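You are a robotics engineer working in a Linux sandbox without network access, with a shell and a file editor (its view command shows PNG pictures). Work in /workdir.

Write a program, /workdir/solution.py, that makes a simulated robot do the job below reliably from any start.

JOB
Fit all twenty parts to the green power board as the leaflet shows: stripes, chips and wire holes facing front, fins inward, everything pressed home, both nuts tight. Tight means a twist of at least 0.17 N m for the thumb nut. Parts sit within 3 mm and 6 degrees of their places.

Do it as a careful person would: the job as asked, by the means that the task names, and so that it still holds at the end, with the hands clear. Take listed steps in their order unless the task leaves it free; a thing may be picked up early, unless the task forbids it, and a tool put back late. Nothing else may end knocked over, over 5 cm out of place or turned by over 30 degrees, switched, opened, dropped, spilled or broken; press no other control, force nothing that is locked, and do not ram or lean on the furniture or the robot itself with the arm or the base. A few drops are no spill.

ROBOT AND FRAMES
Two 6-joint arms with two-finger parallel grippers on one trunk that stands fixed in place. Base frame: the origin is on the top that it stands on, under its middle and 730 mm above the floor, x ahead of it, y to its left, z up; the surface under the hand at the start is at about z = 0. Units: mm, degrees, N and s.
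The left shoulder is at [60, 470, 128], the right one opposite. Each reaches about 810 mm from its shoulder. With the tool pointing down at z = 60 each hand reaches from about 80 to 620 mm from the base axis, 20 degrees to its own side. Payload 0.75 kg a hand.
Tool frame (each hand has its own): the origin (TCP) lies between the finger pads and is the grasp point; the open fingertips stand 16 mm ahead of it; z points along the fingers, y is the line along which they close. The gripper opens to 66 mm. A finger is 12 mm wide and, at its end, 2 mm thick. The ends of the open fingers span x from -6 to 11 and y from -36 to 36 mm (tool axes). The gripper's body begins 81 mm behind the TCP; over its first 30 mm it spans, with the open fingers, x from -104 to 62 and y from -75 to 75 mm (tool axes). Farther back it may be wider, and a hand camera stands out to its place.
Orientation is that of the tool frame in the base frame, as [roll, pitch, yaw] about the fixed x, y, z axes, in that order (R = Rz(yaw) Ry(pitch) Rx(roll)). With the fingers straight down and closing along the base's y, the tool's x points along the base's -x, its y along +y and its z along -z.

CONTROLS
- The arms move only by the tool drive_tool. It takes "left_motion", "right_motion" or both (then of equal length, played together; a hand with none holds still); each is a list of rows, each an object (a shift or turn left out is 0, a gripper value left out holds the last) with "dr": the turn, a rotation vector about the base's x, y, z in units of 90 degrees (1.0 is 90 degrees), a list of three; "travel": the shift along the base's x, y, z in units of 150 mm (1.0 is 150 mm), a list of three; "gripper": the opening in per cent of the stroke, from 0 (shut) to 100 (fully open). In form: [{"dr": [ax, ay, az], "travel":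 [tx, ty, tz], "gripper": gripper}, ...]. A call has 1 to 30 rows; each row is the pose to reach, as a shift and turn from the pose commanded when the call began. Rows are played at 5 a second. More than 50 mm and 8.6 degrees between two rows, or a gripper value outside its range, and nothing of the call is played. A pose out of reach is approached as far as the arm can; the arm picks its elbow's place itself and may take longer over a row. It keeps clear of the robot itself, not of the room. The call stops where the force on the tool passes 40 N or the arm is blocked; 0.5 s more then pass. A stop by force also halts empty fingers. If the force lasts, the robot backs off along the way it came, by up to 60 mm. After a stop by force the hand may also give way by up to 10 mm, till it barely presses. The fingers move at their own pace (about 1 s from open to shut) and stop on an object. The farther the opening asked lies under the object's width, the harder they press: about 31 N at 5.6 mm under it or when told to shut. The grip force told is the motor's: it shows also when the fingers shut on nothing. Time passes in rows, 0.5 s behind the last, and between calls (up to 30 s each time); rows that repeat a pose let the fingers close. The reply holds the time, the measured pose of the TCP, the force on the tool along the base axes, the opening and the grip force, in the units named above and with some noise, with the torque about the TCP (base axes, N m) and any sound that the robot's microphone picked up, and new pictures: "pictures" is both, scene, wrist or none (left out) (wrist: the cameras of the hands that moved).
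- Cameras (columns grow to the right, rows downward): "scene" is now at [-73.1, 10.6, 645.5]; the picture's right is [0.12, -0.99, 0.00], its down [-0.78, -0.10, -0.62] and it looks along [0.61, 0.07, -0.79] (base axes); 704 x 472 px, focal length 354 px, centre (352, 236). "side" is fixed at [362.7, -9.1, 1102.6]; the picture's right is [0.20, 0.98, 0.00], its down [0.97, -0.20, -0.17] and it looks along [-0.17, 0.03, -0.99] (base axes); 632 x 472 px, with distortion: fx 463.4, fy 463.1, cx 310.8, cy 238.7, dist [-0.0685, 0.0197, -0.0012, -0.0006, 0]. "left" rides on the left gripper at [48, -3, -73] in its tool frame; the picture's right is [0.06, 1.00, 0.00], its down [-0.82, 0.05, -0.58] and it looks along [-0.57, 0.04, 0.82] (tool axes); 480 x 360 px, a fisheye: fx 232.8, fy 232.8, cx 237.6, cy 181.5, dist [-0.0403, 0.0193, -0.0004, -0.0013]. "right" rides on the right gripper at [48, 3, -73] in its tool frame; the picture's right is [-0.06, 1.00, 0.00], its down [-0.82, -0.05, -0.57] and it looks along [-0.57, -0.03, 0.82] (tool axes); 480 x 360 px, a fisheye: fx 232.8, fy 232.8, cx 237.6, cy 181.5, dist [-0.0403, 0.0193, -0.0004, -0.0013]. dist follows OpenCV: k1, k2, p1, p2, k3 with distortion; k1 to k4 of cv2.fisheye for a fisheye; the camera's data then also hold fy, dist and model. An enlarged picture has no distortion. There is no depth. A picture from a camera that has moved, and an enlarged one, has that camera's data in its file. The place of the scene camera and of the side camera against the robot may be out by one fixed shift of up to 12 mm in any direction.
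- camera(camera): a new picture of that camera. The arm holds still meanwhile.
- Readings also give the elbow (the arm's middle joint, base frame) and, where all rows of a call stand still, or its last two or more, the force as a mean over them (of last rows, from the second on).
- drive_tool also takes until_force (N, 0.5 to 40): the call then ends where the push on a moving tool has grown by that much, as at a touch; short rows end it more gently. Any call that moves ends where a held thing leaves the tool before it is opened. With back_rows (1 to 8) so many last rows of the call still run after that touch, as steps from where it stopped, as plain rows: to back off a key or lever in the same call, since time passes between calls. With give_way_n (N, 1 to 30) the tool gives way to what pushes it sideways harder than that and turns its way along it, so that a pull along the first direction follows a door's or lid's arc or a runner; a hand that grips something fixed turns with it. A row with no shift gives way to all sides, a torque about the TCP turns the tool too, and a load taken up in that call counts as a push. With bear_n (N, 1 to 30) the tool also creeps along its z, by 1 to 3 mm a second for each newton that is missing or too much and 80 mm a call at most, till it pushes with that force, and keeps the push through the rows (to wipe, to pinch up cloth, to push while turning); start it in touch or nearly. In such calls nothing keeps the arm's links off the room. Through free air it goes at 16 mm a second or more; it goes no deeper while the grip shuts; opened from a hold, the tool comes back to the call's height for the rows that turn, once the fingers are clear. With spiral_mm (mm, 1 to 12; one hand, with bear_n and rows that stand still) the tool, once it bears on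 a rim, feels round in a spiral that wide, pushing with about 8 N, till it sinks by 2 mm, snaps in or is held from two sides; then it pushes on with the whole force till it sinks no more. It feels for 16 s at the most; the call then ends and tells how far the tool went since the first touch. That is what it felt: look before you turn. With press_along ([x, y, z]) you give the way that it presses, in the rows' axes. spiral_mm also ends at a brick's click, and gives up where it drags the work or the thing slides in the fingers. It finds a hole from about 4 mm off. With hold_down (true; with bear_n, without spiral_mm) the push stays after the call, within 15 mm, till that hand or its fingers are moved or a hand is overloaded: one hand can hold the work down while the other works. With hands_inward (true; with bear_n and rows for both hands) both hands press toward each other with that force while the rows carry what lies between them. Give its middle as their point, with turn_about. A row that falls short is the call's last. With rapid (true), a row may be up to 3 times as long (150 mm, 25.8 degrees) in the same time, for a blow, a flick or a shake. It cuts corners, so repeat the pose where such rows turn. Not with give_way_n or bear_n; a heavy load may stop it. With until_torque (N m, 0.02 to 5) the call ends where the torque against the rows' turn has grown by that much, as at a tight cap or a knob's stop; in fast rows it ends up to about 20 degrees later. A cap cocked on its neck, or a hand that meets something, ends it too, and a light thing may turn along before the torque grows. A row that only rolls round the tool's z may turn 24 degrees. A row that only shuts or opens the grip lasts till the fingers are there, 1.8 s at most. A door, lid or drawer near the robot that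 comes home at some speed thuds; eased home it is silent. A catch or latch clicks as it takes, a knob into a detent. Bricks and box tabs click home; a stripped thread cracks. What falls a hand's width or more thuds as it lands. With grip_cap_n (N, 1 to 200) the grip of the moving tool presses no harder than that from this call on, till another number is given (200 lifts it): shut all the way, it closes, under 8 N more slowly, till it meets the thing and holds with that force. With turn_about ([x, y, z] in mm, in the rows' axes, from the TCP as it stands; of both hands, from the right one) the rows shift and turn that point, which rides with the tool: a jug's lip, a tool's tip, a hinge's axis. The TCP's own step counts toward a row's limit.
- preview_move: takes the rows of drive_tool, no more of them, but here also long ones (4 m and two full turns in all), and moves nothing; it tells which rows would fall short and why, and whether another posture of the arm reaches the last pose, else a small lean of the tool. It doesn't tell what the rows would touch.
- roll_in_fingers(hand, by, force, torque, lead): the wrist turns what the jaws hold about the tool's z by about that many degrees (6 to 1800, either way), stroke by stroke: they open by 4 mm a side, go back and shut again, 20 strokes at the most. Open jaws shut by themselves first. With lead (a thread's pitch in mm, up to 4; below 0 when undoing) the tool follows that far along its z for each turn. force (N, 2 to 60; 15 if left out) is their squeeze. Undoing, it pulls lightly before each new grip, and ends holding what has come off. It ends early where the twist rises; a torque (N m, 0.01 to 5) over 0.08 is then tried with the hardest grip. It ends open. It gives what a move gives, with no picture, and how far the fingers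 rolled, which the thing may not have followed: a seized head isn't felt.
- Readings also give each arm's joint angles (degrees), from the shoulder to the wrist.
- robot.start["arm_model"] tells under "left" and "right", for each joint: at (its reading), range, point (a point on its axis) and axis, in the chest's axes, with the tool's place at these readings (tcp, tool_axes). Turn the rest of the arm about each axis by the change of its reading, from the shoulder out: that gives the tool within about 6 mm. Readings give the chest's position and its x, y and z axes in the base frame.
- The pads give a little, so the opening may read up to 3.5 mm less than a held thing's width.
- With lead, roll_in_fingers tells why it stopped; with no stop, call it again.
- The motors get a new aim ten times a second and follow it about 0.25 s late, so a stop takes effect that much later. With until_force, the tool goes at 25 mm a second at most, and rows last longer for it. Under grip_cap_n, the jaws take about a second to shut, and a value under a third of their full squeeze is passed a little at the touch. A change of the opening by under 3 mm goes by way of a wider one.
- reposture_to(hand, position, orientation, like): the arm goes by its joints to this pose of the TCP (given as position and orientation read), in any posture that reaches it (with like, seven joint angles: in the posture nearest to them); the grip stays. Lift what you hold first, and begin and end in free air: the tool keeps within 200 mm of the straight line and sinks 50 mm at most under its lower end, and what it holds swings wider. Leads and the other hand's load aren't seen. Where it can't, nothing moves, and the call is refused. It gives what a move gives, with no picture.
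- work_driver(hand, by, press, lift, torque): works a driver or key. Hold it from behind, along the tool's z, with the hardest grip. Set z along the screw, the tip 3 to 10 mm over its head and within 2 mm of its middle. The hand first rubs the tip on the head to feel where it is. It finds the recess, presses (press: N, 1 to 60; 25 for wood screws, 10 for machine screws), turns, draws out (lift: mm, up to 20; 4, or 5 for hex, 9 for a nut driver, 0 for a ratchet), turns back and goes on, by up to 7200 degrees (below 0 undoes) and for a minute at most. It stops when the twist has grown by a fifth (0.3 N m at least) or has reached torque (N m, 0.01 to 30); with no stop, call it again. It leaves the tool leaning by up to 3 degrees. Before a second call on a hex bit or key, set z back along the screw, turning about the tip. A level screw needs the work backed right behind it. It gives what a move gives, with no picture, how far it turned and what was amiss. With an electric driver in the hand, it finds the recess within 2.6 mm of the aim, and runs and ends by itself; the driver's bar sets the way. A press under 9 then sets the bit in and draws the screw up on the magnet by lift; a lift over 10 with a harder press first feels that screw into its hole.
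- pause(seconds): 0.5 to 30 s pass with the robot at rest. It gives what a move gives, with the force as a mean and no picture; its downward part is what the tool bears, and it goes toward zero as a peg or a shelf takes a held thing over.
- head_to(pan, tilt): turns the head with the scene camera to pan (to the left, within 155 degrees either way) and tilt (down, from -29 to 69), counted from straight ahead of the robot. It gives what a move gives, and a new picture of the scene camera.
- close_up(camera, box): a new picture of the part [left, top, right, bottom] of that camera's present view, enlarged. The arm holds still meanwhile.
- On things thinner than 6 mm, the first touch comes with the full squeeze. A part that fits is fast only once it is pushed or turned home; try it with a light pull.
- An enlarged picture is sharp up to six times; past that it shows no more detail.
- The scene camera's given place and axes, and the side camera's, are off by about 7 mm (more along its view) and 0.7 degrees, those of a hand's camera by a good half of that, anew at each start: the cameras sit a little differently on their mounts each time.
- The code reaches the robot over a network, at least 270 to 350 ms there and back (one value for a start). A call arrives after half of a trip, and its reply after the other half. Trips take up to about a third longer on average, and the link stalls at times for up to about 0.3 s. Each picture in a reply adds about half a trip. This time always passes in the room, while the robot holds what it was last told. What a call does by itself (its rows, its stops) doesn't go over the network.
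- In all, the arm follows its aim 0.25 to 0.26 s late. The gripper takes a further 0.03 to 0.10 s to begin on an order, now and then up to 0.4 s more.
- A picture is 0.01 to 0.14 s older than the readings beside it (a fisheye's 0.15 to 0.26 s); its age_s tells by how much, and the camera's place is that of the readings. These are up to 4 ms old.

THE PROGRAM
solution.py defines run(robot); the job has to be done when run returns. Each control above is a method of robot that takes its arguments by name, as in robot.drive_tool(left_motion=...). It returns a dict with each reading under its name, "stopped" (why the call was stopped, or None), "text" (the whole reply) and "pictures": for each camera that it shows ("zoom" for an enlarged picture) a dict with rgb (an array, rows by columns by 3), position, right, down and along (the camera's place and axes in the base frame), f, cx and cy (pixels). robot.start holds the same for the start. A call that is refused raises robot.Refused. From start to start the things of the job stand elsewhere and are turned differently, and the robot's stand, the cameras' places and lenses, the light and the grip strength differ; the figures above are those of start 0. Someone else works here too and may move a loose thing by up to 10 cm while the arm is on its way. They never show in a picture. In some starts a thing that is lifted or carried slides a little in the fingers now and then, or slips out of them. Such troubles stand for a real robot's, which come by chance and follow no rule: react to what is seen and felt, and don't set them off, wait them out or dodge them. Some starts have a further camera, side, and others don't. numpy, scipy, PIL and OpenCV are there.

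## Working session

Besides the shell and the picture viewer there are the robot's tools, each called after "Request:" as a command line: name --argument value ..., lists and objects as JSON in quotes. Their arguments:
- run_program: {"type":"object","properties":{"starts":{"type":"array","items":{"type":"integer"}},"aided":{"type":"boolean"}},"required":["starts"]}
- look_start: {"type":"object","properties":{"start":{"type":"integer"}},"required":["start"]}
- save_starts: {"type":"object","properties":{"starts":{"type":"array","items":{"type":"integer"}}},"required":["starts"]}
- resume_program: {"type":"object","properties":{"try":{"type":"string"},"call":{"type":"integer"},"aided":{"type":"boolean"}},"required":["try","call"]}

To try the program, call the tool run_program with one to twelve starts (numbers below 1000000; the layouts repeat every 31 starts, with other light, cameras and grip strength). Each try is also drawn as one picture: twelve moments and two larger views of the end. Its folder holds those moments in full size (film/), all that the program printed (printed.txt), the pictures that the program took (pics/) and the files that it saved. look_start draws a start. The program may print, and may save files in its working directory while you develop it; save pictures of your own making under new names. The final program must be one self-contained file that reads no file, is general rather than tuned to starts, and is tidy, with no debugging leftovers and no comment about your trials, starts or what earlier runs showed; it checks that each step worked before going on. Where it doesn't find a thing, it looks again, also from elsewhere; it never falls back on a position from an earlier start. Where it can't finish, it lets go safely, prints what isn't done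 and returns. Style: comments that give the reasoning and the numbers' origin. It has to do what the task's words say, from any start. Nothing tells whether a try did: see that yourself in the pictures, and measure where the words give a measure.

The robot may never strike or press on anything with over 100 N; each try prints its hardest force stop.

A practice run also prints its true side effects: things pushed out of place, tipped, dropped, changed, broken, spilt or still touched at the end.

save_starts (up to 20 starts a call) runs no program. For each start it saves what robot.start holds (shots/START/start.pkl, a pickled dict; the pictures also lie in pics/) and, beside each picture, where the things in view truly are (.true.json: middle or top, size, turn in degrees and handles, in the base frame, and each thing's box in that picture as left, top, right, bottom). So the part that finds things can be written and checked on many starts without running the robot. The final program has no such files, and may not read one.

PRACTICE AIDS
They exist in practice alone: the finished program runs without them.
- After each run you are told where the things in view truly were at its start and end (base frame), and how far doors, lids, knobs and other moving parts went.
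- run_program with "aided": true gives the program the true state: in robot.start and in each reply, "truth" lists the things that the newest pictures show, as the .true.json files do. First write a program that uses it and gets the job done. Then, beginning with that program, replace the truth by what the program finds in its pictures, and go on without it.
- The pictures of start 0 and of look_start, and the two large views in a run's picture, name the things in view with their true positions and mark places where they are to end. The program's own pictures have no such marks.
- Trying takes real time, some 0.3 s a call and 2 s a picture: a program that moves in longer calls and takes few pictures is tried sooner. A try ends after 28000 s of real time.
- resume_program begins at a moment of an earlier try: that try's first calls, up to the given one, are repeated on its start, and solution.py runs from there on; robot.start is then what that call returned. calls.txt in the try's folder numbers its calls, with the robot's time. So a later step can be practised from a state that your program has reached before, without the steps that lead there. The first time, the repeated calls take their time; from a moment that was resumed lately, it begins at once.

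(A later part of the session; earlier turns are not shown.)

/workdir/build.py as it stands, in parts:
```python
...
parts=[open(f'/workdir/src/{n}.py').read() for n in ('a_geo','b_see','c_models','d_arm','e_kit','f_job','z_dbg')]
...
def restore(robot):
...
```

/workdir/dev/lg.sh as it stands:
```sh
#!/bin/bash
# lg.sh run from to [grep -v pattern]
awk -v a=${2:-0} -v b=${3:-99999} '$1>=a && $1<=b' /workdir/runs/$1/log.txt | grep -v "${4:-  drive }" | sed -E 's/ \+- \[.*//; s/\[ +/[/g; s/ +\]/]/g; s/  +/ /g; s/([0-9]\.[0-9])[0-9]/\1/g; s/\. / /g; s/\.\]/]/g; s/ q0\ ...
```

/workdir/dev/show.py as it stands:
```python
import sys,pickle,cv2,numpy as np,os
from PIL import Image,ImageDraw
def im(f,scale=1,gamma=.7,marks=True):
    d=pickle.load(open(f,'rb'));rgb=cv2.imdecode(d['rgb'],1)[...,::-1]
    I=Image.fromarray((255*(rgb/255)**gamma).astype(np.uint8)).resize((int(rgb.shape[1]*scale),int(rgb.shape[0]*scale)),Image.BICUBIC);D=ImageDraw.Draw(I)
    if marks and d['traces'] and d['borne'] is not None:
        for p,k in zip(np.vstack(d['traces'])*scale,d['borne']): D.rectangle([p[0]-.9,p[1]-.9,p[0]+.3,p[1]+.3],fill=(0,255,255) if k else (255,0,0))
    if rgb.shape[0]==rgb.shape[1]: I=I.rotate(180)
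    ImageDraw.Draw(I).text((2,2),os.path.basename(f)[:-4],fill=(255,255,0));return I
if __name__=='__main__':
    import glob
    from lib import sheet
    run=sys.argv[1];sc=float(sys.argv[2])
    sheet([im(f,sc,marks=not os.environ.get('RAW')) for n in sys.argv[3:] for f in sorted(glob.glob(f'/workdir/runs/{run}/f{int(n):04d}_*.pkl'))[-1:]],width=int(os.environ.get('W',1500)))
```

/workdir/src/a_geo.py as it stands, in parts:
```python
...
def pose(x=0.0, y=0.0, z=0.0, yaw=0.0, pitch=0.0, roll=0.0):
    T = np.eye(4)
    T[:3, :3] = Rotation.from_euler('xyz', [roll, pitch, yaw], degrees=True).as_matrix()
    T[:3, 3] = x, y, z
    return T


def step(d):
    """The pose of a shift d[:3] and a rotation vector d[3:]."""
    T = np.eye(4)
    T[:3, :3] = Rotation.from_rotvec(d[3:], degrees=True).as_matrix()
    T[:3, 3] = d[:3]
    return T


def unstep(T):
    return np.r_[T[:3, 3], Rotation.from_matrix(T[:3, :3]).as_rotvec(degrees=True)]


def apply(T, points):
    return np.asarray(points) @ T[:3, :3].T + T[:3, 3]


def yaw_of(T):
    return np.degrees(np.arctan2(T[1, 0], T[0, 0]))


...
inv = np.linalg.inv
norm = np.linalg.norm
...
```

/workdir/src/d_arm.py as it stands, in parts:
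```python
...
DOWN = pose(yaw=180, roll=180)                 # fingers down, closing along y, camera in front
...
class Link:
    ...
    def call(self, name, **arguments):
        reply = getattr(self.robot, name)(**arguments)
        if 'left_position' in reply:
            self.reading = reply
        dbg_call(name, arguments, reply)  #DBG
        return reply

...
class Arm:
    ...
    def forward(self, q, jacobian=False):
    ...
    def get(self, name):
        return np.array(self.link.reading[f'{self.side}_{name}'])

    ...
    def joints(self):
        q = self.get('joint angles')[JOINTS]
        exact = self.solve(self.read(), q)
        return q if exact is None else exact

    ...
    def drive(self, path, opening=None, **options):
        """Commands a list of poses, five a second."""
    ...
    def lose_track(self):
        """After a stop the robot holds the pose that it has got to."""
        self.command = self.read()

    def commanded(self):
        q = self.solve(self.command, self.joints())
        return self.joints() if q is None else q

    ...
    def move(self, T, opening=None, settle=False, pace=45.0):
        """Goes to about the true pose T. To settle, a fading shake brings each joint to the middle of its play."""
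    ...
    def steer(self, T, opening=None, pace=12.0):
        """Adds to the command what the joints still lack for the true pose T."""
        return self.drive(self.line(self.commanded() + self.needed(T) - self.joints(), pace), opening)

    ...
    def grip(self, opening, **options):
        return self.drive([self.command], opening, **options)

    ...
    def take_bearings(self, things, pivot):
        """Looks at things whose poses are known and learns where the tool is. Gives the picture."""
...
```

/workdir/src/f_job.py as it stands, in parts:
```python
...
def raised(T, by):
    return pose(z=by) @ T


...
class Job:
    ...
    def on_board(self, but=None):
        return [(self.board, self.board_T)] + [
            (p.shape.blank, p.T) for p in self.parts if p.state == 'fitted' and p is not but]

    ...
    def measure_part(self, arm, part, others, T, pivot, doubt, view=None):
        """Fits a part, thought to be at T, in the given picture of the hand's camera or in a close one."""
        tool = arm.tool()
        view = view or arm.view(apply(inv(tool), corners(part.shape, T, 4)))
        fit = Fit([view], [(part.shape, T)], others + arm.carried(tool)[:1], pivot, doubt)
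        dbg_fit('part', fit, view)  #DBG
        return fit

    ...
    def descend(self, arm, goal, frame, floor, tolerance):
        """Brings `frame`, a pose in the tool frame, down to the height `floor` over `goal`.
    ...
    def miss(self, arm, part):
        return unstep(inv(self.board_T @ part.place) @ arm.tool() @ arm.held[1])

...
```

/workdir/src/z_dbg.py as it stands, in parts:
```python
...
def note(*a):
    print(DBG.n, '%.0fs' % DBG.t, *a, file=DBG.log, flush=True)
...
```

```bash
cd /workdir && W=420 dev/lg.sh 014_start1 0 999 "zzz" | grep -v " drive r [0-9]* *\[" | head -70
```

```text
118 179s sag [-0.1 1.4 0.2 -0.1 -0.0 0.0] miss [0.4 -0.9 -4.0 -0.4 0.3 -0.0]
119 180s at [1.2 0.3 16.4 -0.0 -0.0 -0]
120 181s at [-0.2 0.0 12.4 0.0 -0.1 0.1]
121 188s drive r 5 {'bear_n': 15, 'spiral_mm': 3, 'press_along': [0, 0, -1]} [280.9, -50.2, 56.5] F [-2.9, -3.3, -3.9] o 22.8 32.9 stopped in row 5 (right hand): it sank and bears again, or is held from two sides; the commanded pose is now the measured one the right tool went since the first touch=[-0.1, -0.8, -6.0] heard=snap [-0.2, -2.1, 10.0]
121 188s SPIRAL (0, 0) [-0.4 0.5 0.7 1.2 -0.7 0.5] 369.1]
122 188s fit bearings q.9 426 [0.0 0.1 0.0 -0.2 0.4 0.1] [0.0 0.1 0.0 -0.2 0.4 0.1]
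123 188s fit part q.8 345 [0.0 0.0 -0.3 -0.0 -0.3 0.0] 
123 188s hold [0.0 0.0 -0.3 -0.0 -0.3 0.0]
123 188s seen [-0.5 0.4 1 1.5 -1.6 0.3]
124 191s up [-0.5 -0.9 4.1 0.9 -1.3 0.2] [-2.6 -2.1 -9.5]
125 192s up [-1.6 -3.4 10.2 0.1 -0.8 0.1] [0.2 -0.8 -5]
126 192s fit part q.9 358 [-0.0 -0.0 0.2 0.1 0.3 0.0] 
126 192s hold [0.0 -0 -0.0 0.1 -0.0 0.1]
127 196s sag [-0.1 0.9 -0.1 -0.0 -0.0 -0.1] miss [1.2 2.5 6.4 0.9 -0.3 0.1]
128 197s at [2.2 1.2 24.4 0.8 -0.2 0.0]
129 199s at [1.8 -0.0 19.5 0.8 -0.3 0.1]
130 212s drive r 5 {'bear_n': 15, 'spiral_mm': 4, 'press_along': [0, 0, -1]} [280.6, -50.1, 57.6] F [-3.1, -3.8, -3.9] o 22.8 33.1 stopped in row 5 (right hand): it sank and bears again, or is held from two sides; the commanded pose is now the measured one the right tool went since the first touch=[-3.8, -0.7, -5.7] [0.5, 0.1, 10.2]
130 212s SPIRAL (2, 0) [-1 0.1 1.8 0.8 -0.9 -0.0] 2.0, -304.0, 368.0]
131 212s fit bearings q.9 435 [0.0 -0.1 -0.3 0.1 -0.3 -0.0] [0.0 -0.1 -0.3 0.1 -0.3 -0.0]
132 212s fit part q.8 346 [-0.0 0.0 -0.3 -0.0 -1.4 0.1] 
132 212s hold [-0.0 0.0 -0.3 0.0 -1.4 0.2]
132 212s seen [-0.7 0.3 2.5 0.8 -1.9 -0.1]
133 215s up [-0.7 -1.1 7.7 0.0 -1.6 -0.1] [1.3 1 -2]
134 217s up [-2.0 -2.5 12.8 -0.6 -1.3 -0.2] [-0.2 -0.6 -4.5]
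135 217s fit part q.9 392 [-0.0 -0.0 0.2 0 0.0 -0.0] 
135 217s hold [-0.1 0 -0.1 0.0 -1.3 0.1]
136 220s sag [0.0 1.1 -0.3 -0.0 0.1 0.1] miss [-1.8 0.6 -0.6 -0.2 0.1 -0.0]
137 221s at [-0.9 -0.3 21.6 0.0 -0.0 -0.0]
138 223s at [0.9 -2.2 13.6 0.6 -0.3 0.2]
139 232s drive r 5 {'bear_n': 15, 'spiral_mm': 4, 'press_along': [0, 0, -1]} [281.4, -50.7, 57.6] F [-3.5, -3.7, -4.5] o 22.8 33.2 stopped in row 5 (right hand): it sank and bears again, or is held from two sides; the commanded pose is now the measured one the right tool went since the first touch=[-2.2, 1.4, -6.1] [0.8, 1.0, 9.6]
139 232s SPIRAL (0, -2.5) [-0.3 -0 2.0 1.8 -1.0 0.1] 53.0, -306.2, 369.1]
140 232s fit bearings q.9 434 [0.2 -0.2 0.0 0.0 -0.0 0.0] [0.2 -0.2 0.0 0.0 -0.0 0.0]
141 232s fit part q.8 346 [0.0 0.0 -0.2 -0.0 -0.1 0.0] 
141 232s hold [-0.0 0.0 -0.4 -0.0 -1.5 0.2]
141 232s seen [-0.6 0.2 2.3 1.9 -1.1 0.0]
142 235s up [-1.1 -0.4 6.9 1.1 -0.8 -0.0] [0 -2.3 -5]
143 237s up [-1.7 -2.9 11.8 0.5 -0.5 -0.1] [1.2 0.2 -4.3]
144 237s fit part q.9 391 [-0.1 -0.0 0.3 -0.0 0.1 0.0] 
144 237s hold [-0.1 0.0 -0.1 -0.0 -1.4 0.2]
145 240s sag [-0.0 0.4 0.1 0.0 -0.0 -0.0] miss [0.3 -1.3 3.0 0.3 -0.1 0]
146 242s at [-0.7 4.2 25.1 1.0 -0.5 0.1]
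147 243s at [-1.8 2.5 17.2 0.2 -0.2 0.0]
148 257s drive r 5 {'bear_n': 10, 'spiral_mm': 5, 'press_along': [0, 0, -1]} [281.4, -50.9, 57.1] F [-3.0, -4.5, -5.3] o 22.8 33.1 stopped in row 5 (right hand): it sank and bears again, or is held from two sides; the commanded pose is now the measured one the right tool went since the first touch=[1.0, -3.5, -6.6] heard=snap [0.7, 1.6, 10.2]
148 257s SPIRAL (-2, 2) [-0.8 -0.5 1.5 1 -0.3 0.5] , 365.9]
149 257s fit bearings q.9 431 [-0.1 0.1 0.1 0.0 -0.0 -0.0] [-0.1 0.1 0.1 0.0 -0.0 -0.0]
150 257s fit part q.8 345 [0.0 0.0 -0.2 -0.0 -0.5 0.0] 
150 257s hold [-0.1 0.0 -0.4 -0.0 -1.9 0.2]
150 257s seen [-0.6 -0.6 1.7 0.9 -0.8 0.5]
151 260s up [-1.1 -0.9 5.5 0.5 -0.5 0.3] [0.9 1.9 -6.1]
152 262s up [-1.9 -3.7 11.5 -0.4 -0.1 0.4] [-0.1 -0.1 -4.5]
153 262s fit part q.9 358 [-0.0 0.0 0.0 -0.0 0.0 0.0] 
153 262s hold [-0.1 0.0 -0.3 -0.1 -1.9 0.3]
```

```bash
cd /workdir && grep -c heard runs/013_*/log.txt; W=200 dev/lg.sh 013_start7 210 240 | head -40; cat > exp/e7.py <<'E'
def run(robot):
    job = restore(robot); part = job.parts[12]; arm = job.arms['left']
    place = job.board_T @ part.place
    job.descend(arm, place, arm.held[1], part.travel + 2.5, 0.8)
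    r = arm.drive([arm.command] * 5, bear_n=10, spiral_mm=3, press_along=[0, 0, -1])
    note('SPIRAL', job.miss(arm, part))
    def look():
        arm.take_bearings(job.on_board(), pose(*place[:2, 3], 22))
        T = raised(place, look.z)
        fit = job.measure_part(arm, part, job.on_board(), T, T, [0.7, 0.7, 3, 2, 2, 0.1]); look.z += fit.step[2]
        note('    nut at', look.z, fit.step, 'tool says', job.miss(arm, part))
    look.z = job.miss(arm, part)[2]
    look()
    for by, lead in ((360, 1), (720, 1), (720, 1), (720, 1)):
        r = job.link.call('roll_in_fingers', hand='left', by=by, lead=lead, torque=0.25)
        note(r['text'].split('left_position')[0][-500:], r['left_orientation'], r['left_ft_torque'])
        arm.lose_track()
        look()
E
python build.py exp/e7.py runs/013_start7/s0232_over12.state
```

```text
runs/013_start1/log.txt:0
runs/013_start3/log.txt:2
runs/013_start5/log.txt:1
runs/013_start7/log.txt:0
210 298s fit part q.9 258 [-1 0.8 -0.6 0.0 -0.2 -0.0] 
210 298s RESULT clamp bar q.9 [-1 0.8 -0.6 0.0 -0.2 -0.0]
210 298s GRIP right thumb nut (315, 0, np.float64(7.0), 61)
213 307s sag [-0.1 0.4 0.6 0.1 -0.0 -0.3] miss [-0.2 -0.3 0.3 -0.0 0.1 -0.0]
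214 307s fit bearings q.9 370 [-2.8 1.5 -0.0 0.2 0.2 0.2] [-2.8 1.5 -0.0 0.2 0.2 0.2]
214 307s fit part q.9 61 [0.1 0.2 0.0 -0 -0.0 0.1] 
214 307s miss [2.0 -1.7 33.1 -0.2 -0.1 -0.4]
215 309s miss [2.8 -2.7 21.9 -1.0 -0.8 0.0]
216 310s miss [0.2 -1.0 12.2 -0.3 -0.4 0.1]
217 312s miss [-0.6 -0.2 9.1 -0.1 -0.2 -0.2]
218 312s fit bearings q.9 339 [0.5 -0.4 -0.0 0.0 -0.2 0.0] [0.5 -0.4 -0.0 0.0 -0.2 0.0]
218 312s miss [-1.0 0.1 9.1 -0.2 -0.0 -0.3]
219 314s miss [-0 0.5 1.3 -0.1 0.1 -0.3]
220 315s miss [-0.4 1.1 -1.0 0.2 0.4 0.1]
221 316s miss [-0.2 0.9 -1.1 0.1 0.4 0.1]
222 317s shut [0.9 0 1.2 0 0.3 -0] width 23 21.7
225 325s sag [-0.0 0.5 1.1 0.1 -0.6 0.0] miss [0.4 1.1 1.8 -0.0 -0.3 0.0]
226 325s fit bearings q.9 612 [0.7 -1.4 0.1 -0.0 0.0 0.0] [0.7 -1.4 0.1 -0.0 0.0 0.0]
227 325s fit part q.7 142 [-0.1 0.0 -0.0 -0.1 0.4 -0.1] 
227 325s hold [-1.0 0.0 -1.2 -0.1 0.0 -0.1]
227 325s miss [0.5 1.7 37.2 0.1 -0.0 0.1]
228 328s miss [1.2 0.4 30.4 -0.1 -0.4 -0.0]
229 329s miss [0.7 0.0 23.2 -0.3 -0.4 -0.1]
230 330s miss [-0.8 0.7 18.8 -0.2 -0.1 -0.1]
231 330s fit bearings q.9 598 [-0.1 0.3 0.2 0.0 -0.0 0.0] [-0.1 0.3 0.2 0.0 -0.0 0.0]
232 330s fit part q.7 141 [0.0 -0 -0.0 -0.0 0.0 0.1] 
232 330s hold [-1.0 0.0 -1.3 -0.2 0.1 -0.0]
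```

Request:
resume_program --try "013_start7" --call 232

```text
start 7: the program ran to its end; ended at 440 s after 18 calls; force stops 0; side effects: pb nut1 is still touched; picture: runs/015_start7/film.png
truly, at the start (base frame, mm): transistor heat sink middle [333.0, 425.0, 32.0], turned -92.0 degrees; transistor heat sink middle [328.0, 294.0, 32.0], turned -92.0 degrees; cooling fan middle [397.0, 286.0, 39.0], turned -2.0 degrees; clamp bar middle [401.0, 407.0, 19.0], turned -92.0 degrees; film capacitor middle [273.0, 456.0, 24.0], turned -92.0 degrees; film capacitor middle [271.0, 387.0, 24.0], turned -92.0 degrees; large transformer middle [374.0, -266.0, 33.0], turned -94.0 degrees; small transformer middle [289.0, -381.0, 24.0], turned -94.0 degrees; ring choke middle [369.0, -353.0, 31.0], turned -4.0 degrees; relay middle [223.0, -373.0, 22.0], turned -94.0 degrees; thumb nut middle [268.0, 323.0, 22.0], turned -92.0 degrees; thumb nut middle [266.0, 263.0, 22.0], turned -92.0 degrees; striped capacitor middle [212.0, 459.0, 34.0], turned -92.0 degrees; striped capacitor middle [210.0, 396.0, 34.0], turned -2.0 degrees; striped capacitor middle [207.0, 332.0, 34.0], turned 88.0 degrees; striped capacitor middle [205.0, 269.0, 34.0], turned -92.0 degrees
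truly, at the end (base frame, mm): transistor heat sink middle [387.0, 80.0, 40.0], turned -90.0 degrees; transistor heat sink middle [334.0, 80.0, 40.0], turned 90.0 degrees; cooling fan middle [360.0, 145.0, 47.0], turned 90.0 degrees; clamp bar middle [359.0, 81.0, 69.0], turned -90.0 degrees; film capacitor middle [268.0, 458.0, 24.0], turned -92.0 degrees; film capacitor middle [265.0, 389.0, 24.0], turned -92.0 degrees; large transformer middle [374.0, -266.0, 33.0], turned -94.0 degrees; small transformer middle [289.0, -381.0, 24.0], turned -94.0 degrees; ring choke middle [369.0, -353.0, 31.0], turned -4.0 degrees; relay middle [223.0, -373.0, 22.0], turned -94.0 degrees; thumb nut middle [263.0, 324.0, 22.0], turned -92.0 degrees; thumb nut middle [360.0, 50.0, 85.0], turned 139.0 degrees; striped capacitor middle [206.0, 461.0, 34.0], turned -92.0 degrees; striped capacitor middle [204.0, 397.0, 34.0], turned -2.0 degrees; striped capacitor middle [202.0, 333.0, 34.0], turned 88.0 degrees; striped capacitor middle [200.0, 270.0, 34.0], turned -92.0 degrees
```

```bash
cd /workdir && grep -h heard runs/013_*/log.txt | cut -c1-200; W=500 dev/lg.sh 015_start7 0 999 "zzz" | grep -v " drive l [0-9]* *\[" | head -70; cd dev && python show.py 015_start7 1 238 241 244 247 250
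```

```text
129 191s    drive r 6  [309.2, -16.8, 76.6] F [-4.2, -1.4, 20.5] o 1.1 26.1  heard=snap
173 248s    drive r 1  [342.8, -23.8, 79.3] F [2.5, 6.4, 9.1] o 0.8 25.7  heard=snap
157 206s    drive l 1  [288.7, 53.3, 63.6] F [-1.4, -1.1, 8.8] o 28.4 33.3  heard=snap
232 0s miss [-0.7 0.4 18.4 -0.0 -0.1 -0.2]
233 333s miss [-1.6 0.2 15.1 0.0 0.2 0.0]
234 334s miss [-1.1 -0.5 12.8 0.0 0.2 0.0]
235 335s miss [-0.1 -0.2 12.5 -0.0 0.1 0.1]
236 338s drive l 5 {'bear_n': 10, 'spiral_mm': 3, 'press_along': [0, 0, -1]} [364.6, 51.7, 98.5] F [-1.5, 1.9, -0.5] o 21.7 33.1 stopped in row 5 (left hand): it sank and bears again, or is held from two sides; the commanded pose is now the measured one the left tool went since the first touch=[-0.5, 0.8, -6.0] [0.1, -0.4, 9.7]
236 338s SPIRAL [0.3 -0.3 4.5 -0.3 -0.0 0.2]
237 338s fit bearings q.9 509 [-0.1 -0.0 -0.0 0.0 0.1 0.0] [-0.1 -0.0 -0.0 0.0 0.1 0.0]
238 338s fit part q.9 139 [0.2 -0.1 0.1 -1.3 -2.0 0] 
238 338s nut at 4.651821010680175 [0.2 -0.1 0.1 -1.3 -2.0 0] tool says [0.2 -0.2 4.5 -0.4 -0.1 0.1]
239 384s roll_ l 0 {'hand': 'left', 'by': 360, 'lead': 1, 'torque': 0.2} [362.6, 54.2, 103.1] F [-0.7, -0.2, -0.9] o 54.9 0.0 fingers rolled=360.0 strokes=5
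239 384s time_s: 383.8
240 384s fit bearings q.8 582 [2.4 -0.2 -0.4 0.0 -0.1 -0.0] [2.4 -0.2 -0.4 0.0 -0.1 -0.0]
241 384s fit part q.8 201 [-0.0 0.0 -0.6 -0.9 1.5 -0] 
241 384s nut at 4.04984549978107 [-0.0 0.0 -0.6 -0.9 1.5 -0] tool says [2.8 1.2 9.0 -0.5 -0.5 -118.4]
242 431s roll_ l 0 {'hand': 'left', 'by': 720, 'lead': 1, 'torque': 0.2} [362.6, 54.6, 108.0] F [-2.4, 2.5, -0.7] o 3.8 0.2 the grip shut on nothing fingers rolled=145.0 strokes=3
242 431s time_s: 431.1
243 431s fit bearings q.8 429 [1.3 0.5 -0.0 0.1 -0.1 -0.0] [1.3 0.5 -0.0 0.1 -0.1 -0.0]
244 431s fit part q.6 108 [0.4 0.2 0.5 -0.0 -0.3 -0] 
244 431s nut at 4.50824363078924 [0.4 0.2 0.5 -0.0 -0.3 -0] tool says [1.4 1.5 13.8 -0.9 -0.0 -109.1]
245 435s roll_ l 0 {'hand': 'left', 'by': 720, 'lead': 1, 'torque': 0.2} [361.8, 54.2, 107.6] F [2.2, -2.3, 1.4] o 0.0 21.7 the jaws are shut, and hold nothing fingers rolled=0.0 strokes=0
245 435s time_s: 434.8
246 435s fit bearings q.8 408 [-1.1 -0.7 -0.2 -0.1 0.2 -0] [-1.1 -0.7 -0.2 -0.1 0.2 -0]
247 435s fit part q.8 86 [0.5 0.4 0.4 0.2 -0.0 -0] 
247 435s nut at 5.00958597556206 [0.5 0.4 0.4 0.2 -0.0 -0] tool says [1.4 1.6 13.7 -0.9 -0.0 -109.1]
248 438s roll_ l 0 {'hand': 'left', 'by': 720, 'lead': 1, 'torque': 0.2} [361.7, 54.2, 107.6] F [1.1, -2.8, 0.4] o 0.0 21.3 the jaws are shut, and hold nothing fingers rolled=0.0 strokes=0
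248 438s time_s: 438.5
249 438s fit bearings q.8 408 [-0.0 -0 -0.0 -0.0 -0.0 -0.0] [-0.0 -0 -0.0 -0.0 -0.0 -0.0]
250 438s fit part q.9 86 [0.6 0.5 0.3 0.4 0.2 -0] 
250 438s nut at 5.33946269447757 [0.6 0.5 0.3 0.4 0.2 -0] tool says [1.4 1.6 13.8 -1 -0.0 -109.1]
```

View /workdir/tmp/m.png

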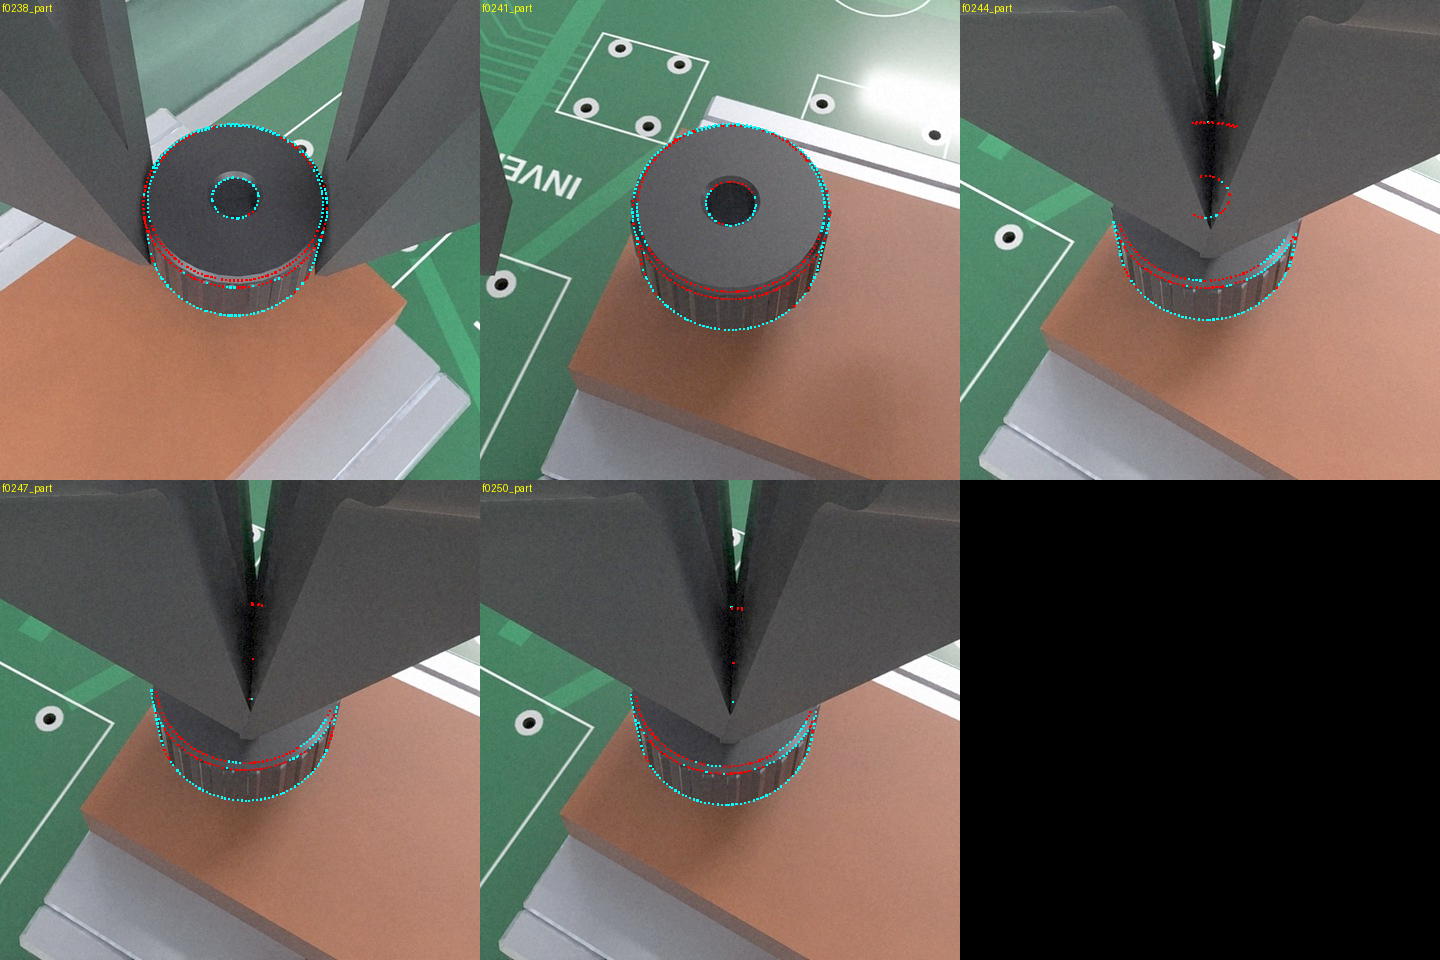

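```bash
cd /workdir && cat > exp/e7.py <<'E'
def roll(arm, angle, pace=20, **kw):
    n = int(np.ceil(abs(angle) / pace))
    return arm.drive([arm.command @ pose(yaw=a) for a in np.linspace(0, angle, n + 1)[1:]], **kw)

def run(robot):
    job = restore(robot); part = job.parts[12]; arm = job.arms['left']
    place = job.board_T @ part.place
    job.descend(arm, place, arm.held[1], part.travel + 2.5, 0.8)
    r = arm.drive([arm.command] * 5, bear_n=10, spiral_mm=3, press_along=[0, 0, -1])
    note('SPIRAL', job.miss(arm, part), arm.joints(), arm.limits[5])
    arm.held = None
    def look():
        arm.take_bearings(job.on_board(), pose(*place[:2, 3], 22))
        T = raised(place, look.z)
        fit = job.measure_part(arm, part, job.on_board(), T, T, [0.3, 0.3, 2, 0.5, 0.5, 0.1]); look.z += fit.step[2]
        note('    nut at', look.z, fit.step, 'tips', unstep(inv(place) @ arm.tool() @ pose(z=16) @ DOWN))
    look.z = 4.5
    for stroke in range(9):
        if stroke:
            for _ in range(3):
                tool = arm.tool()
                goal = pose(*apply(place, (0, 0, look.z + 6.5 + 16)), yaw_of(tool @ DOWN)) @ DOWN
                m = unstep(inv(goal) @ tool); note('   centre', m)
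                if norm(m[:2]) < 1.0 and abs(m[2]) < 1.5: break
                arm.steer(goal)
            arm.grip(0, grip_cap_n=12)
        q0 = arm.joints()[5]
        sense = np.sign(arm.forward(arm.joints(), True)[1][5, 5]) * -1
        r = roll(arm, 150 - sense * q0, until_torque=0.12)
        note('ROLLED', arm.joints()[5] - q0, arm.get('ft_torque'), arm.get('force'), unstep(inv(place) @ arm.tool() @ pose(z=16) @ DOWN))
        if r['stopped']:
            look()
            arm.grip(0, grip_cap_n=200)
            for k in range(8):
                r = roll(arm, 3 if k < 6 else 15, pace=1.5)
                note('  TIGHTEN', arm.joints()[5], arm.commanded()[5], arm.get('ft_torque'))
            arm.grip(32); look()
            return
        arm.grip(32)
        roll(arm, -150 - sense * arm.joints()[5])
        look()
E
python build.py exp/e7.py runs/013_start7/s0232_over12.state
```

```text
(no output)
```

Request:
resume_program --try "013_start7" --call 232

```text
start 7: the program ran to its end; ended at 382 s after 29 calls; force stops 0; side effects: none; picture: runs/016_start7/film.png
truly, at the start (base frame, mm): transistor heat sink middle [333.0, 425.0, 32.0], turned -92.0 degrees; transistor heat sink middle [328.0, 294.0, 32.0], turned -92.0 degrees; cooling fan middle [397.0, 286.0, 39.0], turned -2.0 degrees; clamp bar middle [401.0, 407.0, 19.0], turned -92.0 degrees; film capacitor middle [273.0, 456.0, 24.0], turned -92.0 degrees; film capacitor middle [271.0, 387.0, 24.0], turned -92.0 degrees; large transformer middle [374.0, -266.0, 33.0], turned -94.0 degrees; small transformer middle [289.0, -381.0, 24.0], turned -94.0 degrees; ring choke middle [369.0, -353.0, 31.0], turned -4.0 degrees; relay middle [223.0, -373.0, 22.0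], turned -94.0 degrees; thumb nut middle [268.0, 323.0, 22.0], turned -92.0 degrees; thumb nut middle [266.0, 263.0, 22.0], turned -92.0 degrees; striped capacitor middle [212.0, 459.0, 34.0], turned -92.0 degrees; striped capacitor middle [210.0, 396.0, 34.0], turned -2.0 degrees; striped capacitor middle [207.0, 332.0, 34.0], turned 88.0 degrees; striped capacitor middle [205.0, 269.0, 34.0], turned -92.0 degrees
truly, at the end (base frame, mm): transistor heat sink middle [387.0, 80.0, 40.0], turned -90.0 degrees; transistor heat sink middle [334.0, 80.0, 40.0], turned 90.0 degrees; cooling fan middle [360.0, 145.0, 47.0], turned 90.0 degrees; clamp bar middle [359.0, 81.0, 69.0], turned -90.0 degrees; film capacitor middle [268.0, 458.0, 24.0], turned -92.0 degrees; film capacitor middle [265.0, 389.0, 24.0], turned -92.0 degrees; large transformer middle [374.0, -266.0, 33.0], turned -94.0 degrees; small transformer middle [289.0, -381.0, 24.0], turned -94.0 degrees; ring choke middle [369.0, -353.0, 31.0], turned -4.0 degrees; relay middle [223.0, -373.0, 22.0], turned -94.0 degrees; thumb nut middle [263.0, 324.0, 22.0], turned -92.0 degrees; thumb nut middle [360.0, 50.0, 85.0], turned -128.0 degrees; striped capacitor middle [206.0, 461.0, 34.0], turned -92.0 degrees; striped capacitor middle [204.0, 397.0, 34.0], turned -2.0 degrees; striped capacitor middle [202.0, 333.0, 34.0], turned 88.0 degrees; striped capacitor middle [200.0, 270.0, 34.0], turned -92.0 degrees
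```

```bash
cd /workdir && sed -i 's/\[0-9\]\\.\[0-9\])\[0-9\]/[0-9]\\.[0-9])[0-9]/' dev/lg.sh; awk '$1>=236' runs/016_start7/log.txt | sed -E 's/ \+- \[.*//; s/\[ +/[/g; s/  +/ /g' | cut -c1-230
```

```text
236 336s drive l 1 [364.6, 52.3, 106.8] F [-7.3, 9.8, -2.1] o 21.7 33.1 
236 336s miss [0.3 0.31 12.71 0.01 0.26 0.15]
237 342s drive l 5 {'bear_n': 10, 'spiral_mm': 3, 'press_along': [0, 0, -1]} [364.3, 52.0, 98.3] F [-0.5, 0.0, 0.8] o 21.7 32.8 stopped in row 5 (left hand): it sank and bears again, or is held from two sides; the commanded pose i
237 342s SPIRAL [0.2 -0.24 4.33 -0.98 -0.99 0.23] [54.4 34.98 63.02 -1.18 82.29 11.32] [-175. 175.]
238 345s drive l 9 {'until_torque': 0.12} [360.5, 54.3, 98.4] F [-12.3, 15.4, -5.5] o 21.7 33.3 
238 345s ROLLED -160.68818933575326 [-0.1 -0.18 0.05] [-12.3 15.4 -5.5] [2.34 0.71 9.46 2.7 -1.1 154.53]
239 347s drive l 1 [360.9, 54.6, 98.5] F [-1.8, 3.5, -1.1] o 31.8 0.0 
240 351s drive l 16 [364.0, 52.1, 103.8] F [-4.5, 6.9, -1.2] o 31.8 0.1 
241 351s fit bearings q0.83 647 [3.03 0.66 0.56 0.23 -0.46 -0.37] [3.03 0.66 0.56 0.23 -0.46 -0.37]
242 351s fit part q0.75 217 [-0.02 -0.13 0.07 -0.42 0.11 0. ] 
242 351s nut at 4.570162209901401 [-0.02 -0.13 0.07 -0.42 0.11 0. ] tips [1.31 -2.67 15.21 0.55 -1.22 93.69]
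242 351s centre [3.06 -1.01 -4.14 0.46 -1.1 0. ]
243 353s drive l 1 [363.3, 54.1, 94.0] F [4.5, -6.3, 1.8] o 31.8 0.1 
243 353s centre [1.01 -0.39 5.61 -0.43 -0.78 -0. ]
244 355s drive l 1 [362.4, 55.5, 88.2] F [6.6, -11.3, 0.7] o 31.8 0.1 
244 355s centre [-0.48 0.46 11.41 -0.51 -0.78 -0. ]
245 356s drive l 2 [362.5, 55.5, 96.3] F [2.2, -4.1, -2.3] o 31.8 0.1 
246 358s drive l 1 {'grip_cap_n': 12} [362.3, 55.8, 96.9] F [3.3, -6.2, -0.3] o 21.7 9.7 
247 362s drive l 16 {'until_torque': 0.12} [363.4, 57.8, 109.6] F [2.8, -3.2, 1.8] o 9.8 0.0 stopped in row 16 (left hand): the held thing left the tool; the commanded pose is now the measured one
247 362s ROLLED -263.83040727500253 [0.22 0.12 0.01] [2.8 -3.2 1.8] [3.98 3.54 20.91 -1.78 -3.64 -168.4 ]
248 362s fit bearings q0.88 419 [2.01 0.61 -0.34 0.09 -0.16 -0.31] [2.01 0.61 -0.34 0.09 -0.16 -0.31]
249 362s fit part q0.53 121 [0.45 -0.23 -0.77 0.05 -0.35 -0. ] 
249 362s nut at 3.7967364053409876 [0.45 -0.23 -0.77 0.05 -0.35 -0. ] tips [2.16 3.04 21.24 -2.01 -3.75 -168.08]
250 364s drive l 1 {'grip_cap_n': 200} [363.5, 57.5, 109.1] F [-1.7, 2.9, -0.5] o 0.0 23.6 
251 366s drive l 2 [363.0, 57.3, 109.2] F [4.0, -5.6, 2.3] o 0.0 23.4 
251 366s TIGHTEN -116.09728806672902 -116.76076000365757 [0.2 0.05 0.02]
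252 367s drive l 2 [363.9, 58.0, 109.4] F [-2.1, 2.5, -0.9] o 0.0 23.6 
252 367s TIGHTEN -119.1261506151824 -119.7607767962293 [-0.07 0. 0.01]
253 368s drive l 2 [363.5, 57.7, 109.4] F [-1.7, 0.8, -0.6] o 0.0 23.1 
253 368s TIGHTEN -122.3292707628486 -122.76080707639112 [-0.04 0.04 0.03]
254 369s drive l 2 [363.5, 57.7, 109.4] F [-2.3, 1.9, -1.6] o 0.0 23.0 
254 369s TIGHTEN -125.25900301142461 -125.76088906602924 [-0.09 -0.01 0.02]
255 371s drive l 2 [363.0, 57.0, 109.5] F [1.6, -2.5, 2.5] o 0.0 23.7 
255 371s TIGHTEN -128.4557560805689 -128.76101514873892 [0.08 0.05 0. ]
256 372s drive l 2 [363.2, 58.0, 109.8] F [-3.1, 3.7, -1.5] o 0.0 23.9 
256 372s TIGHTEN -131.16405575923824 -131.76118224101754 [0.03 -0.04 0.04]
257 375s drive l 10 [363.0, 57.5, 110.1] F [-4.7, 6.4, -2.5] o 0.0 23.7 
257 375s TIGHTEN -146.23530686158318 -146.76261417350537 [-0.2 -0.05 0.03]
258 378s drive l 10 [361.9, 57.2, 112.8] F [-7.0, 8.7, -2.7] o 0.0 23.7 
258 378s TIGHTEN -161.43948899995564 -161.76495865419068 [-0.14 -0.18 0.02]
259 380s drive l 1 [363.3, 57.5, 113.5] F [0.4, -0.9, 0.4] o 31.8 0.0 
260 380s fit bearings q0.88 715 [1.42 -0.81 -0.12 -0.17 0.06 0.37] [1.42 -0.81 -0.12 -0.17 0.06 0.37]
261 380s fit part q0.74 191 [0.19 0.02 -0.04 -0.2 -0.24 0. ] 
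261 380s nut at 3.760229542227921 [0.19 0.02 -0.04 -0.2 -0.24 0. ] tips [1.27 2.76 25.37 1.33 4.14 143.94]
```

```bash
cd /workdir && cat > exp/e8.py <<'E'
def roll(arm, angle, pace=20, **kw):
    n = int(np.ceil(abs(angle) / pace))
    return arm.drive([arm.command @ pose(yaw=a) for a in np.linspace(0, angle, n + 1)[1:]], **kw)

def run(robot):
    job = restore(robot); part = job.parts[12]; arm = job.arms['left']
    arm.move(raised(arm.tool(), 30), settle=True)
    def show(tag):
        note(tag, 'q', arm.joints(), 'q-c', arm.joints() - arm.commanded(), 'p-c', arm.get('position') - arm.command[:3, 3])
    show('start')
    for pace in (20, 8):
        for rep in range(2):
            for to in (150, 0, -150, 0):
                roll(arm, arm.commanded()[5] - to, pace); show(f'pace {pace} to {to}')
    for k in range(3):
        arm.grip(0); show('still')
    for k in range(2):
        for to in (150, -150):
            roll(arm, arm.commanded()[5] - to, 20); show(f'long to {to}')
            for k in range(2):
                arm.grip(0); show('still')
E
python build.py exp/e8.py runs/013_start7/s0232_over12.state
```

```text
(no output)
```

Request:
resume_program --try "013_start7" --call 232

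```text
start 7: the program ran to its end; ended at 419 s after 32 calls; force stops 0; side effects: pb nut1 is still touched; picture: runs/017_start7/film.png
truly, at the start (base frame, mm): transistor heat sink middle [333.0, 425.0, 32.0], turned -92.0 degrees; transistor heat sink middle [328.0, 294.0, 32.0], turned -92.0 degrees; cooling fan middle [397.0, 286.0, 39.0], turned -2.0 degrees; clamp bar middle [401.0, 407.0, 19.0], turned -92.0 degrees; film capacitor middle [273.0, 456.0, 24.0], turned -92.0 degrees; film capacitor middle [271.0, 387.0, 24.0], turned -92.0 degrees; large transformer middle [374.0, -266.0, 33.0], turned -94.0 degrees; small transformer middle [289.0, -381.0, 24.0], turned -94.0 degrees; ring choke middle [369.0, -353.0, 31.0], turned -4.0 degrees; relay middle [223.0, -373.0, 22.0], turned -94.0 degrees; thumb nut middle [268.0, 323.0, 22.0], turned -92.0 degrees; thumb nut middle [266.0, 263.0, 22.0], turned -92.0 degrees; striped capacitor middle [212.0, 459.0, 34.0], turned -92.0 degrees; striped capacitor middle [210.0, 396.0, 34.0], turned -2.0 degrees; striped capacitor middle [207.0, 332.0, 34.0], turned 88.0 degrees; striped capacitor middle [205.0, 269.0, 34.0], turned -92.0 degrees
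truly, at the end (base frame, mm): transistor heat sink middle [387.0, 80.0, 40.0], turned -90.0 degrees; transistor heat sink middle [334.0, 80.0, 40.0], turned 90.0 degrees; cooling fan middle [360.0, 145.0, 47.0], turned 90.0 degrees; clamp bar middle [359.0, 81.0, 69.0], turned -90.0 degrees; film capacitor middle [268.0, 458.0, 24.0], turned -92.0 degrees; film capacitor middle [265.0, 389.0, 24.0], turned -92.0 degrees; large transformer middle [374.0, -266.0, 33.0], turned -94.0 degrees; small transformer middle [289.0, -381.0, 24.0], turned -94.0 degrees; ring choke middle [369.0, -353.0, 31.0], turned -4.0 degrees; relay middle [223.0, -373.0, 22.0], turned -94.0 degrees; thumb nut middle [263.0, 324.0, 22.0], turned -92.0 degrees; thumb nut middle [362.0, 49.0, 131.0], turned 69.0 degrees; striped capacitor middle [206.0, 461.0, 34.0], turned -92.0 degrees; striped capacitor middle [204.0, 397.0, 34.0], turned -2.0 degrees; striped capacitor middle [202.0, 333.0, 34.0], turned 88.0 degrees; striped capacitor middle [200.0, 270.0, 34.0], turned -92.0 degrees
```

```bash
cd /workdir && grep -v "drive" runs/017_start7/log.txt | sed -E 's/ \+- \[.*//; s/\[ +/[/g; s/  +/ /g' | cut -c1-230
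```

```text
233 335s sag [0.01 0.98 1.26 0.12 -0.71 0.08] miss [-0.18 -0.36 -4.78 0.08 0.51 -0.02]
233 335s start q [54.47 35.47 54.58 -1.02 92.03 10.89] q-c [0.01 0.98 1.26 0.12 -0.71 0.08] p-c [-1.26 0.9 -15.38]
234 337s pace 20 to 150 q [54.55 35.51 53.93 -1.55 92.86 150.06] q-c [0.09 1.06 0.53 -0.41 0.23 0.05] p-c [-0.76 2.2 -12.18]
235 340s pace 20 to 0 q [54.56 35.52 54.02 -0.88 92.42 0.59] q-c [0.11 1.03 0.69 0.28 -0.32 0.6 ] p-c [-2.06 -0.4 -12.88]
236 342s pace 20 to -150 q [54.56 35.47 53.72 -1.28 93.15 -149.25] q-c [0.09 1. 0.35 -0.11 0.52 0.73] p-c [-1.86 1.9 -10.78]
237 345s pace 20 to 0 q [54.43 35.53 54.13 -0.82 92.38 -0.75] q-c [-0.03 1.04 0.81 0.33 -0.37 -0.73] p-c [-1.36 0.4 -13.58]
238 347s pace 20 to 150 q [54.63 35.45 54.11 -1.39 92.82 149.55] q-c [0.17 1. 0.71 -0.26 0.2 -0.46] p-c [-2.06 1.9 -12.58]
239 350s pace 20 to 0 q [54.54 35.4 54.37 -0.89 92.09 0.37] q-c [0.09 0.9 1.05 0.27 -0.65 0.38] p-c [-1.96 -0.2 -13.58]
240 352s pace 20 to -150 q [54.51 35.42 53.78 -1.24 93.23 -149.41] q-c [0.03 0.95 0.41 -0.06 0.59 0.57] p-c [-1.86 2.5 -10.58]
241 355s pace 20 to 0 q [54.47 35.45 54.39 -0.93 92.2 -0.8 ] q-c [0.01 0.96 1.07 0.23 -0.54 -0.79] p-c [-1.56 0.6 -14.18]
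242 359s pace 8 to 150 q [54.56 35.37 54.43 -1.29 92.41 149.69] q-c [0.09 0.92 1.03 -0.16 -0.21 -0.32] p-c [-1.66 1.8 -13.58]
243 364s pace 8 to 0 q [54.49 35.41 54.32 -0.89 92.34 0.32] q-c [0.04 0.91 0.99 0.27 -0.41 0.33] p-c [-1.96 0.6 -13.38]
244 369s pace 8 to -150 q [54.54 35.34 53.61 -1.33 93.31 -149.28] q-c [0.06 0.87 0.24 -0.16 0.68 0.7 ] p-c [-1.66 2.3 -8.98]
245 373s pace 8 to 0 q [54.44 35.41 54.21 -0.92 92.32 -0.63] q-c [-0.02 0.91 0.89 0.23 -0.42 -0.62] p-c [-1.26 0.6 -12.88]
246 378s pace 8 to 150 q [54.58 35.32 54.56 -1.37 92.29 149.81] q-c [0.11 0.87 1.16 -0.24 -0.34 -0.2 ] p-c [-1.56 1.9 -13.78]
247 383s pace 8 to 0 q [54.51 35.28 54.85 -0.88 91.94 0.44] q-c [0.05 0.78 1.52 0.27 -0.81 0.45] p-c [-2.36 0.9 -14.98]
248 388s pace 8 to -150 q [54.56 35.28 53.77 -1.38 93.13 -149.25] q-c [0.09 0.81 0.4 -0.21 0.49 0.73] p-c [-1.66 2.2 -9.28]
249 392s pace 8 to 0 q [54.45 35.3 54.54 -0.91 92.11 -0.33] q-c [-0.01 0.8 1.22 0.24 -0.63 -0.31] p-c [-1.56 0.9 -13.58]
250 394s still q [54.44 35.3 54.55 -0.9 92.1 -0.13] q-c [-0.01 0.81 1.23 0.25 -0.65 -0.11] p-c [-1.56 0.9 -13.68]
251 395s still q [54.45 35.27 54.64 -0.9 92.05 -0.13] q-c [-0.01 0.77 1.32 0.25 -0.7 -0.11] p-c [-1.66 1. -13.78]
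252 396s still q [54.45 35.27 54.64 -0.9 92.05 -0.13] q-c [-0.01 0.77 1.32 0.25 -0.7 -0.11] p-c [-1.66 1. -13.78]
253 398s long to 150 q [54.62 35.21 54.4 -1.5 92.59 149.83] q-c [0.15 0.76 1. -0.37 -0.04 -0.18] p-c [-1.76 2.4 -11.98]
254 399s still q [54.62 35.24 54.35 -1.49 92.62 150.13] q-c [0.15 0.79 0.95 -0.36 -0.01 0.12] p-c [-1.76 2.3 -11.98]
255 400s still q [54.63 35.26 54.29 -1.49 92.65 150.14] q-c [0.16 0.81 0.89 -0.36 0.03 0.13] p-c [-1.76 2.2 -11.88]
256 404s long to -150 q [54.55 35.31 54.11 -1.21 92.66 -149.25] q-c [0.08 0.84 0.74 -0.04 0.02 0.75] p-c [-1.76 1.5 -11.38]
257 406s still q [54.55 35.32 54.07 -1.22 92.68 -149.55] q-c [0.07 0.85 0.7 -0.05 0.04 0.44] p-c [-1.66 1.5 -11.28]
258 407s still q [54.55 35.34 54.01 -1.22 92.71 -149.55] q-c [0.08 0.88 0.64 -0.05 0.07 0.45] p-c [-1.66 1.4 -11.18]
259 411s long to 150 q [54.66 35.28 53.88 -1.52 93.04 149.56] q-c [0.19 0.83 0.47 -0.38 0.41 -0.44] p-c [-1.86 2. -9.88]
260 412s still q [54.62 35.28 53.78 -1.43 92.84 150.13] q-c [0.15 0.83 0.38 -0.3 0.22 0.13] p-c [-1.26 1.2 -9.38]
261 413s still q [54.62 35.28 53.82 -1.43 92.8 150.13] q-c [0.15 0.83 0.42 -0.3 0.18 0.13] p-c [-1.26 1.2 -9.58]
262 417s long to -150 q [54.51 35.35 53.93 -1.28 93.07 -149.3 ] q-c [0.04 0.88 0.56 -0.11 0.43 0.7 ] p-c [-1.76 2.5 -10.78]
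263 418s still q [54.52 35.26 53.72 -1.27 93.22 -149.79] q-c [0.05 0.79 0.35 -0.09 0.58 0.2 ] p-c [-1.76 2.3 -8.88]
264 419s still q [54.53 35.32 53.59 -1.27 93.28 -149.79] q-c [0.05 0.86 0.22 -0.09 0.64 0.2 ] p-c [-1.66 2.1 -8.78]
```

```bash
cd /workdir && cat dev/an3.py; cat dev/lib.py | head -40; ls runs/010_start1 runs/011_start1 runs/012_start1 | grep -v "^f0"; cat exp/e4.py
```

```text
import pickle, numpy as np, sys
from scipy.spatial.transform import Rotation as R
np.set_printoptions(precision=2, suppress=True, linewidth=220)
D=pickle.load(open(f'runs/{sys.argv[1]}/id.pkl','rb'))
for d in D[:71]:
    if d[0] in('far','near'): q0,J=d[1],d[3]; continue
    dq=d[2]-d[1][-1]
    h=np.radians(q0[0]); Rz=R.from_euler('z',-h).as_matrix()
    print(d[0],'%.2f'%(d[1][-1]-q0)[1],dq,'pitch %.2f'%(dq[1]+dq[2]+dq[4]),'rtz',Rz@(J[:3]@dq),'F',Rz@d[4],Rz@d[5],'%.1f'%d[6])
import json, os, sys, pickle, glob
import numpy as np
from PIL import Image, ImageDraw
PF='/workdir/dev/params.json'
PV=json.load(open(PF)) if os.path.exists(PF) else {}
USED={}
def P(n,d):
    USED[n]=d
    return PV.get(n,d)
for _f in ('a_geo','b_see','c_models'):
    exec(compile(open(f'/workdir/src/{_f}.py').read(),f'/workdir/src/{_f}.py','exec'))
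np.set_printoptions(precision=2,suppress=True,linewidth=160)
def saveP(): json.dump({k:round(float(v),3) for k,v in PV.items()},open(PF,'w'),indent=0,sort_keys=True)
def pic(path):
    path=path.replace('.png','')
    c=json.load(open(path+'.json')); c['rgb']=np.array(Image.open(path+'.png').convert('RGB'))
    return c
def view(path,T=None):
    c=pic(path); v=View(c,camera_pose(c) if T is None else T); v.name=os.path.basename(path); v.pic=c; return v
def overlay(v,things,others=[],scale=2,gamma=0.7,crop=False,rot=False):
    t=Trace(v,things,others,spacing=3,most=5000)
    im=Image.fromarray((255*(v.pic['rgb']/255)**gamma).astype(np.uint8)).resize(tuple(int(x) for x in v.size*scale),Image.BICUBIC)
    d=ImageDraw.Draw(im)
    if len(t.points):
        o,w=t.measure(5); ok=(w*(np.abs(o)<1.2)).max(1)>0.25
        for p,k in zip(t.pixels*scale,ok): d.rectangle([p[0]-.9,p[1]-.9,p[0]+.4,p[1]+.4],fill=(0,255,255) if k else (255,0,0))
        if crop:
            a=t.pixels.min(0)*scale-25;b=t.pixels.max(0)*scale+25; im=im.crop((*a.astype(int),*b.astype(int)))
    if rot: im=im.rotate(180)
    ImageDraw.Draw(im).text((2,2),v.name,fill=(255,255,0))
    return im
def sheet(ims,out='/workdir/tmp/m.png',width=1500):
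    x=y=h=0;pos=[]
    for i in ims:
        if x+i.width>width and x: x=0;y+=h;h=0
        pos.append((x,y));x+=i.width;h=max(h,i.height)
    W=Image.new('RGB',(max(p[0]+i.width for p,i in zip(pos,ims)),y+h))
    for p,i in zip(pos,ims): W.paste(i,p)
    W.save(out)
def bundle(obs,free,iters=(6,4,3,2,1.5,1,1,.8,.8),psig=1.5,verbose=True):
runs/010_start1:
calls.txt
data.pkl
film
film.png
log.txt
pics
printed.txt
s0021_surveyed.state
s0039_over.state
solution.py

runs/011_start1:
calls.txt
film
film.png
id.pkl
log.txt
pics
printed.txt
solution.py

runs/012_start1:
calls.txt
film
film.png
log.txt
pics
printed.txt
solution.py
def run(robot):
    link = Link(robot)
    arm = Arm(link, 'right')
    arm.command[:3, :3] = DOWN[:3, :3]
    def show(tag):
        dq = arm.joints() - arm.solve(arm.command, arm.joints())
        print(tag, link.reading['time_s'], arm.get('joint angles')[JOINTS], dq, arm.get('position'), arm.get('force'), arm.get('ft_torque'), file=DBG.log)
    T = pose(385, -60, 135) @ DOWN
    q0 = arm.solve(T)
    arm.drive(arm.line(q0, 45)); show('go')
    for k in range(8):
        link.call('pause', seconds=0.5); show('pause')
    for k in range(8):
        arm.drive([arm.command]); show('zero')
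    for k in range(12):
        arm.drive([raised(arm.command, -0.02)]); show('tiny')
    for k in range(20):
        arm.drive([raised(arm.command, -1)]); show('1mm')
    for k in range(12):
        arm.drive([pose(0.3, 0.37) @ arm.command]); show('rad')
```

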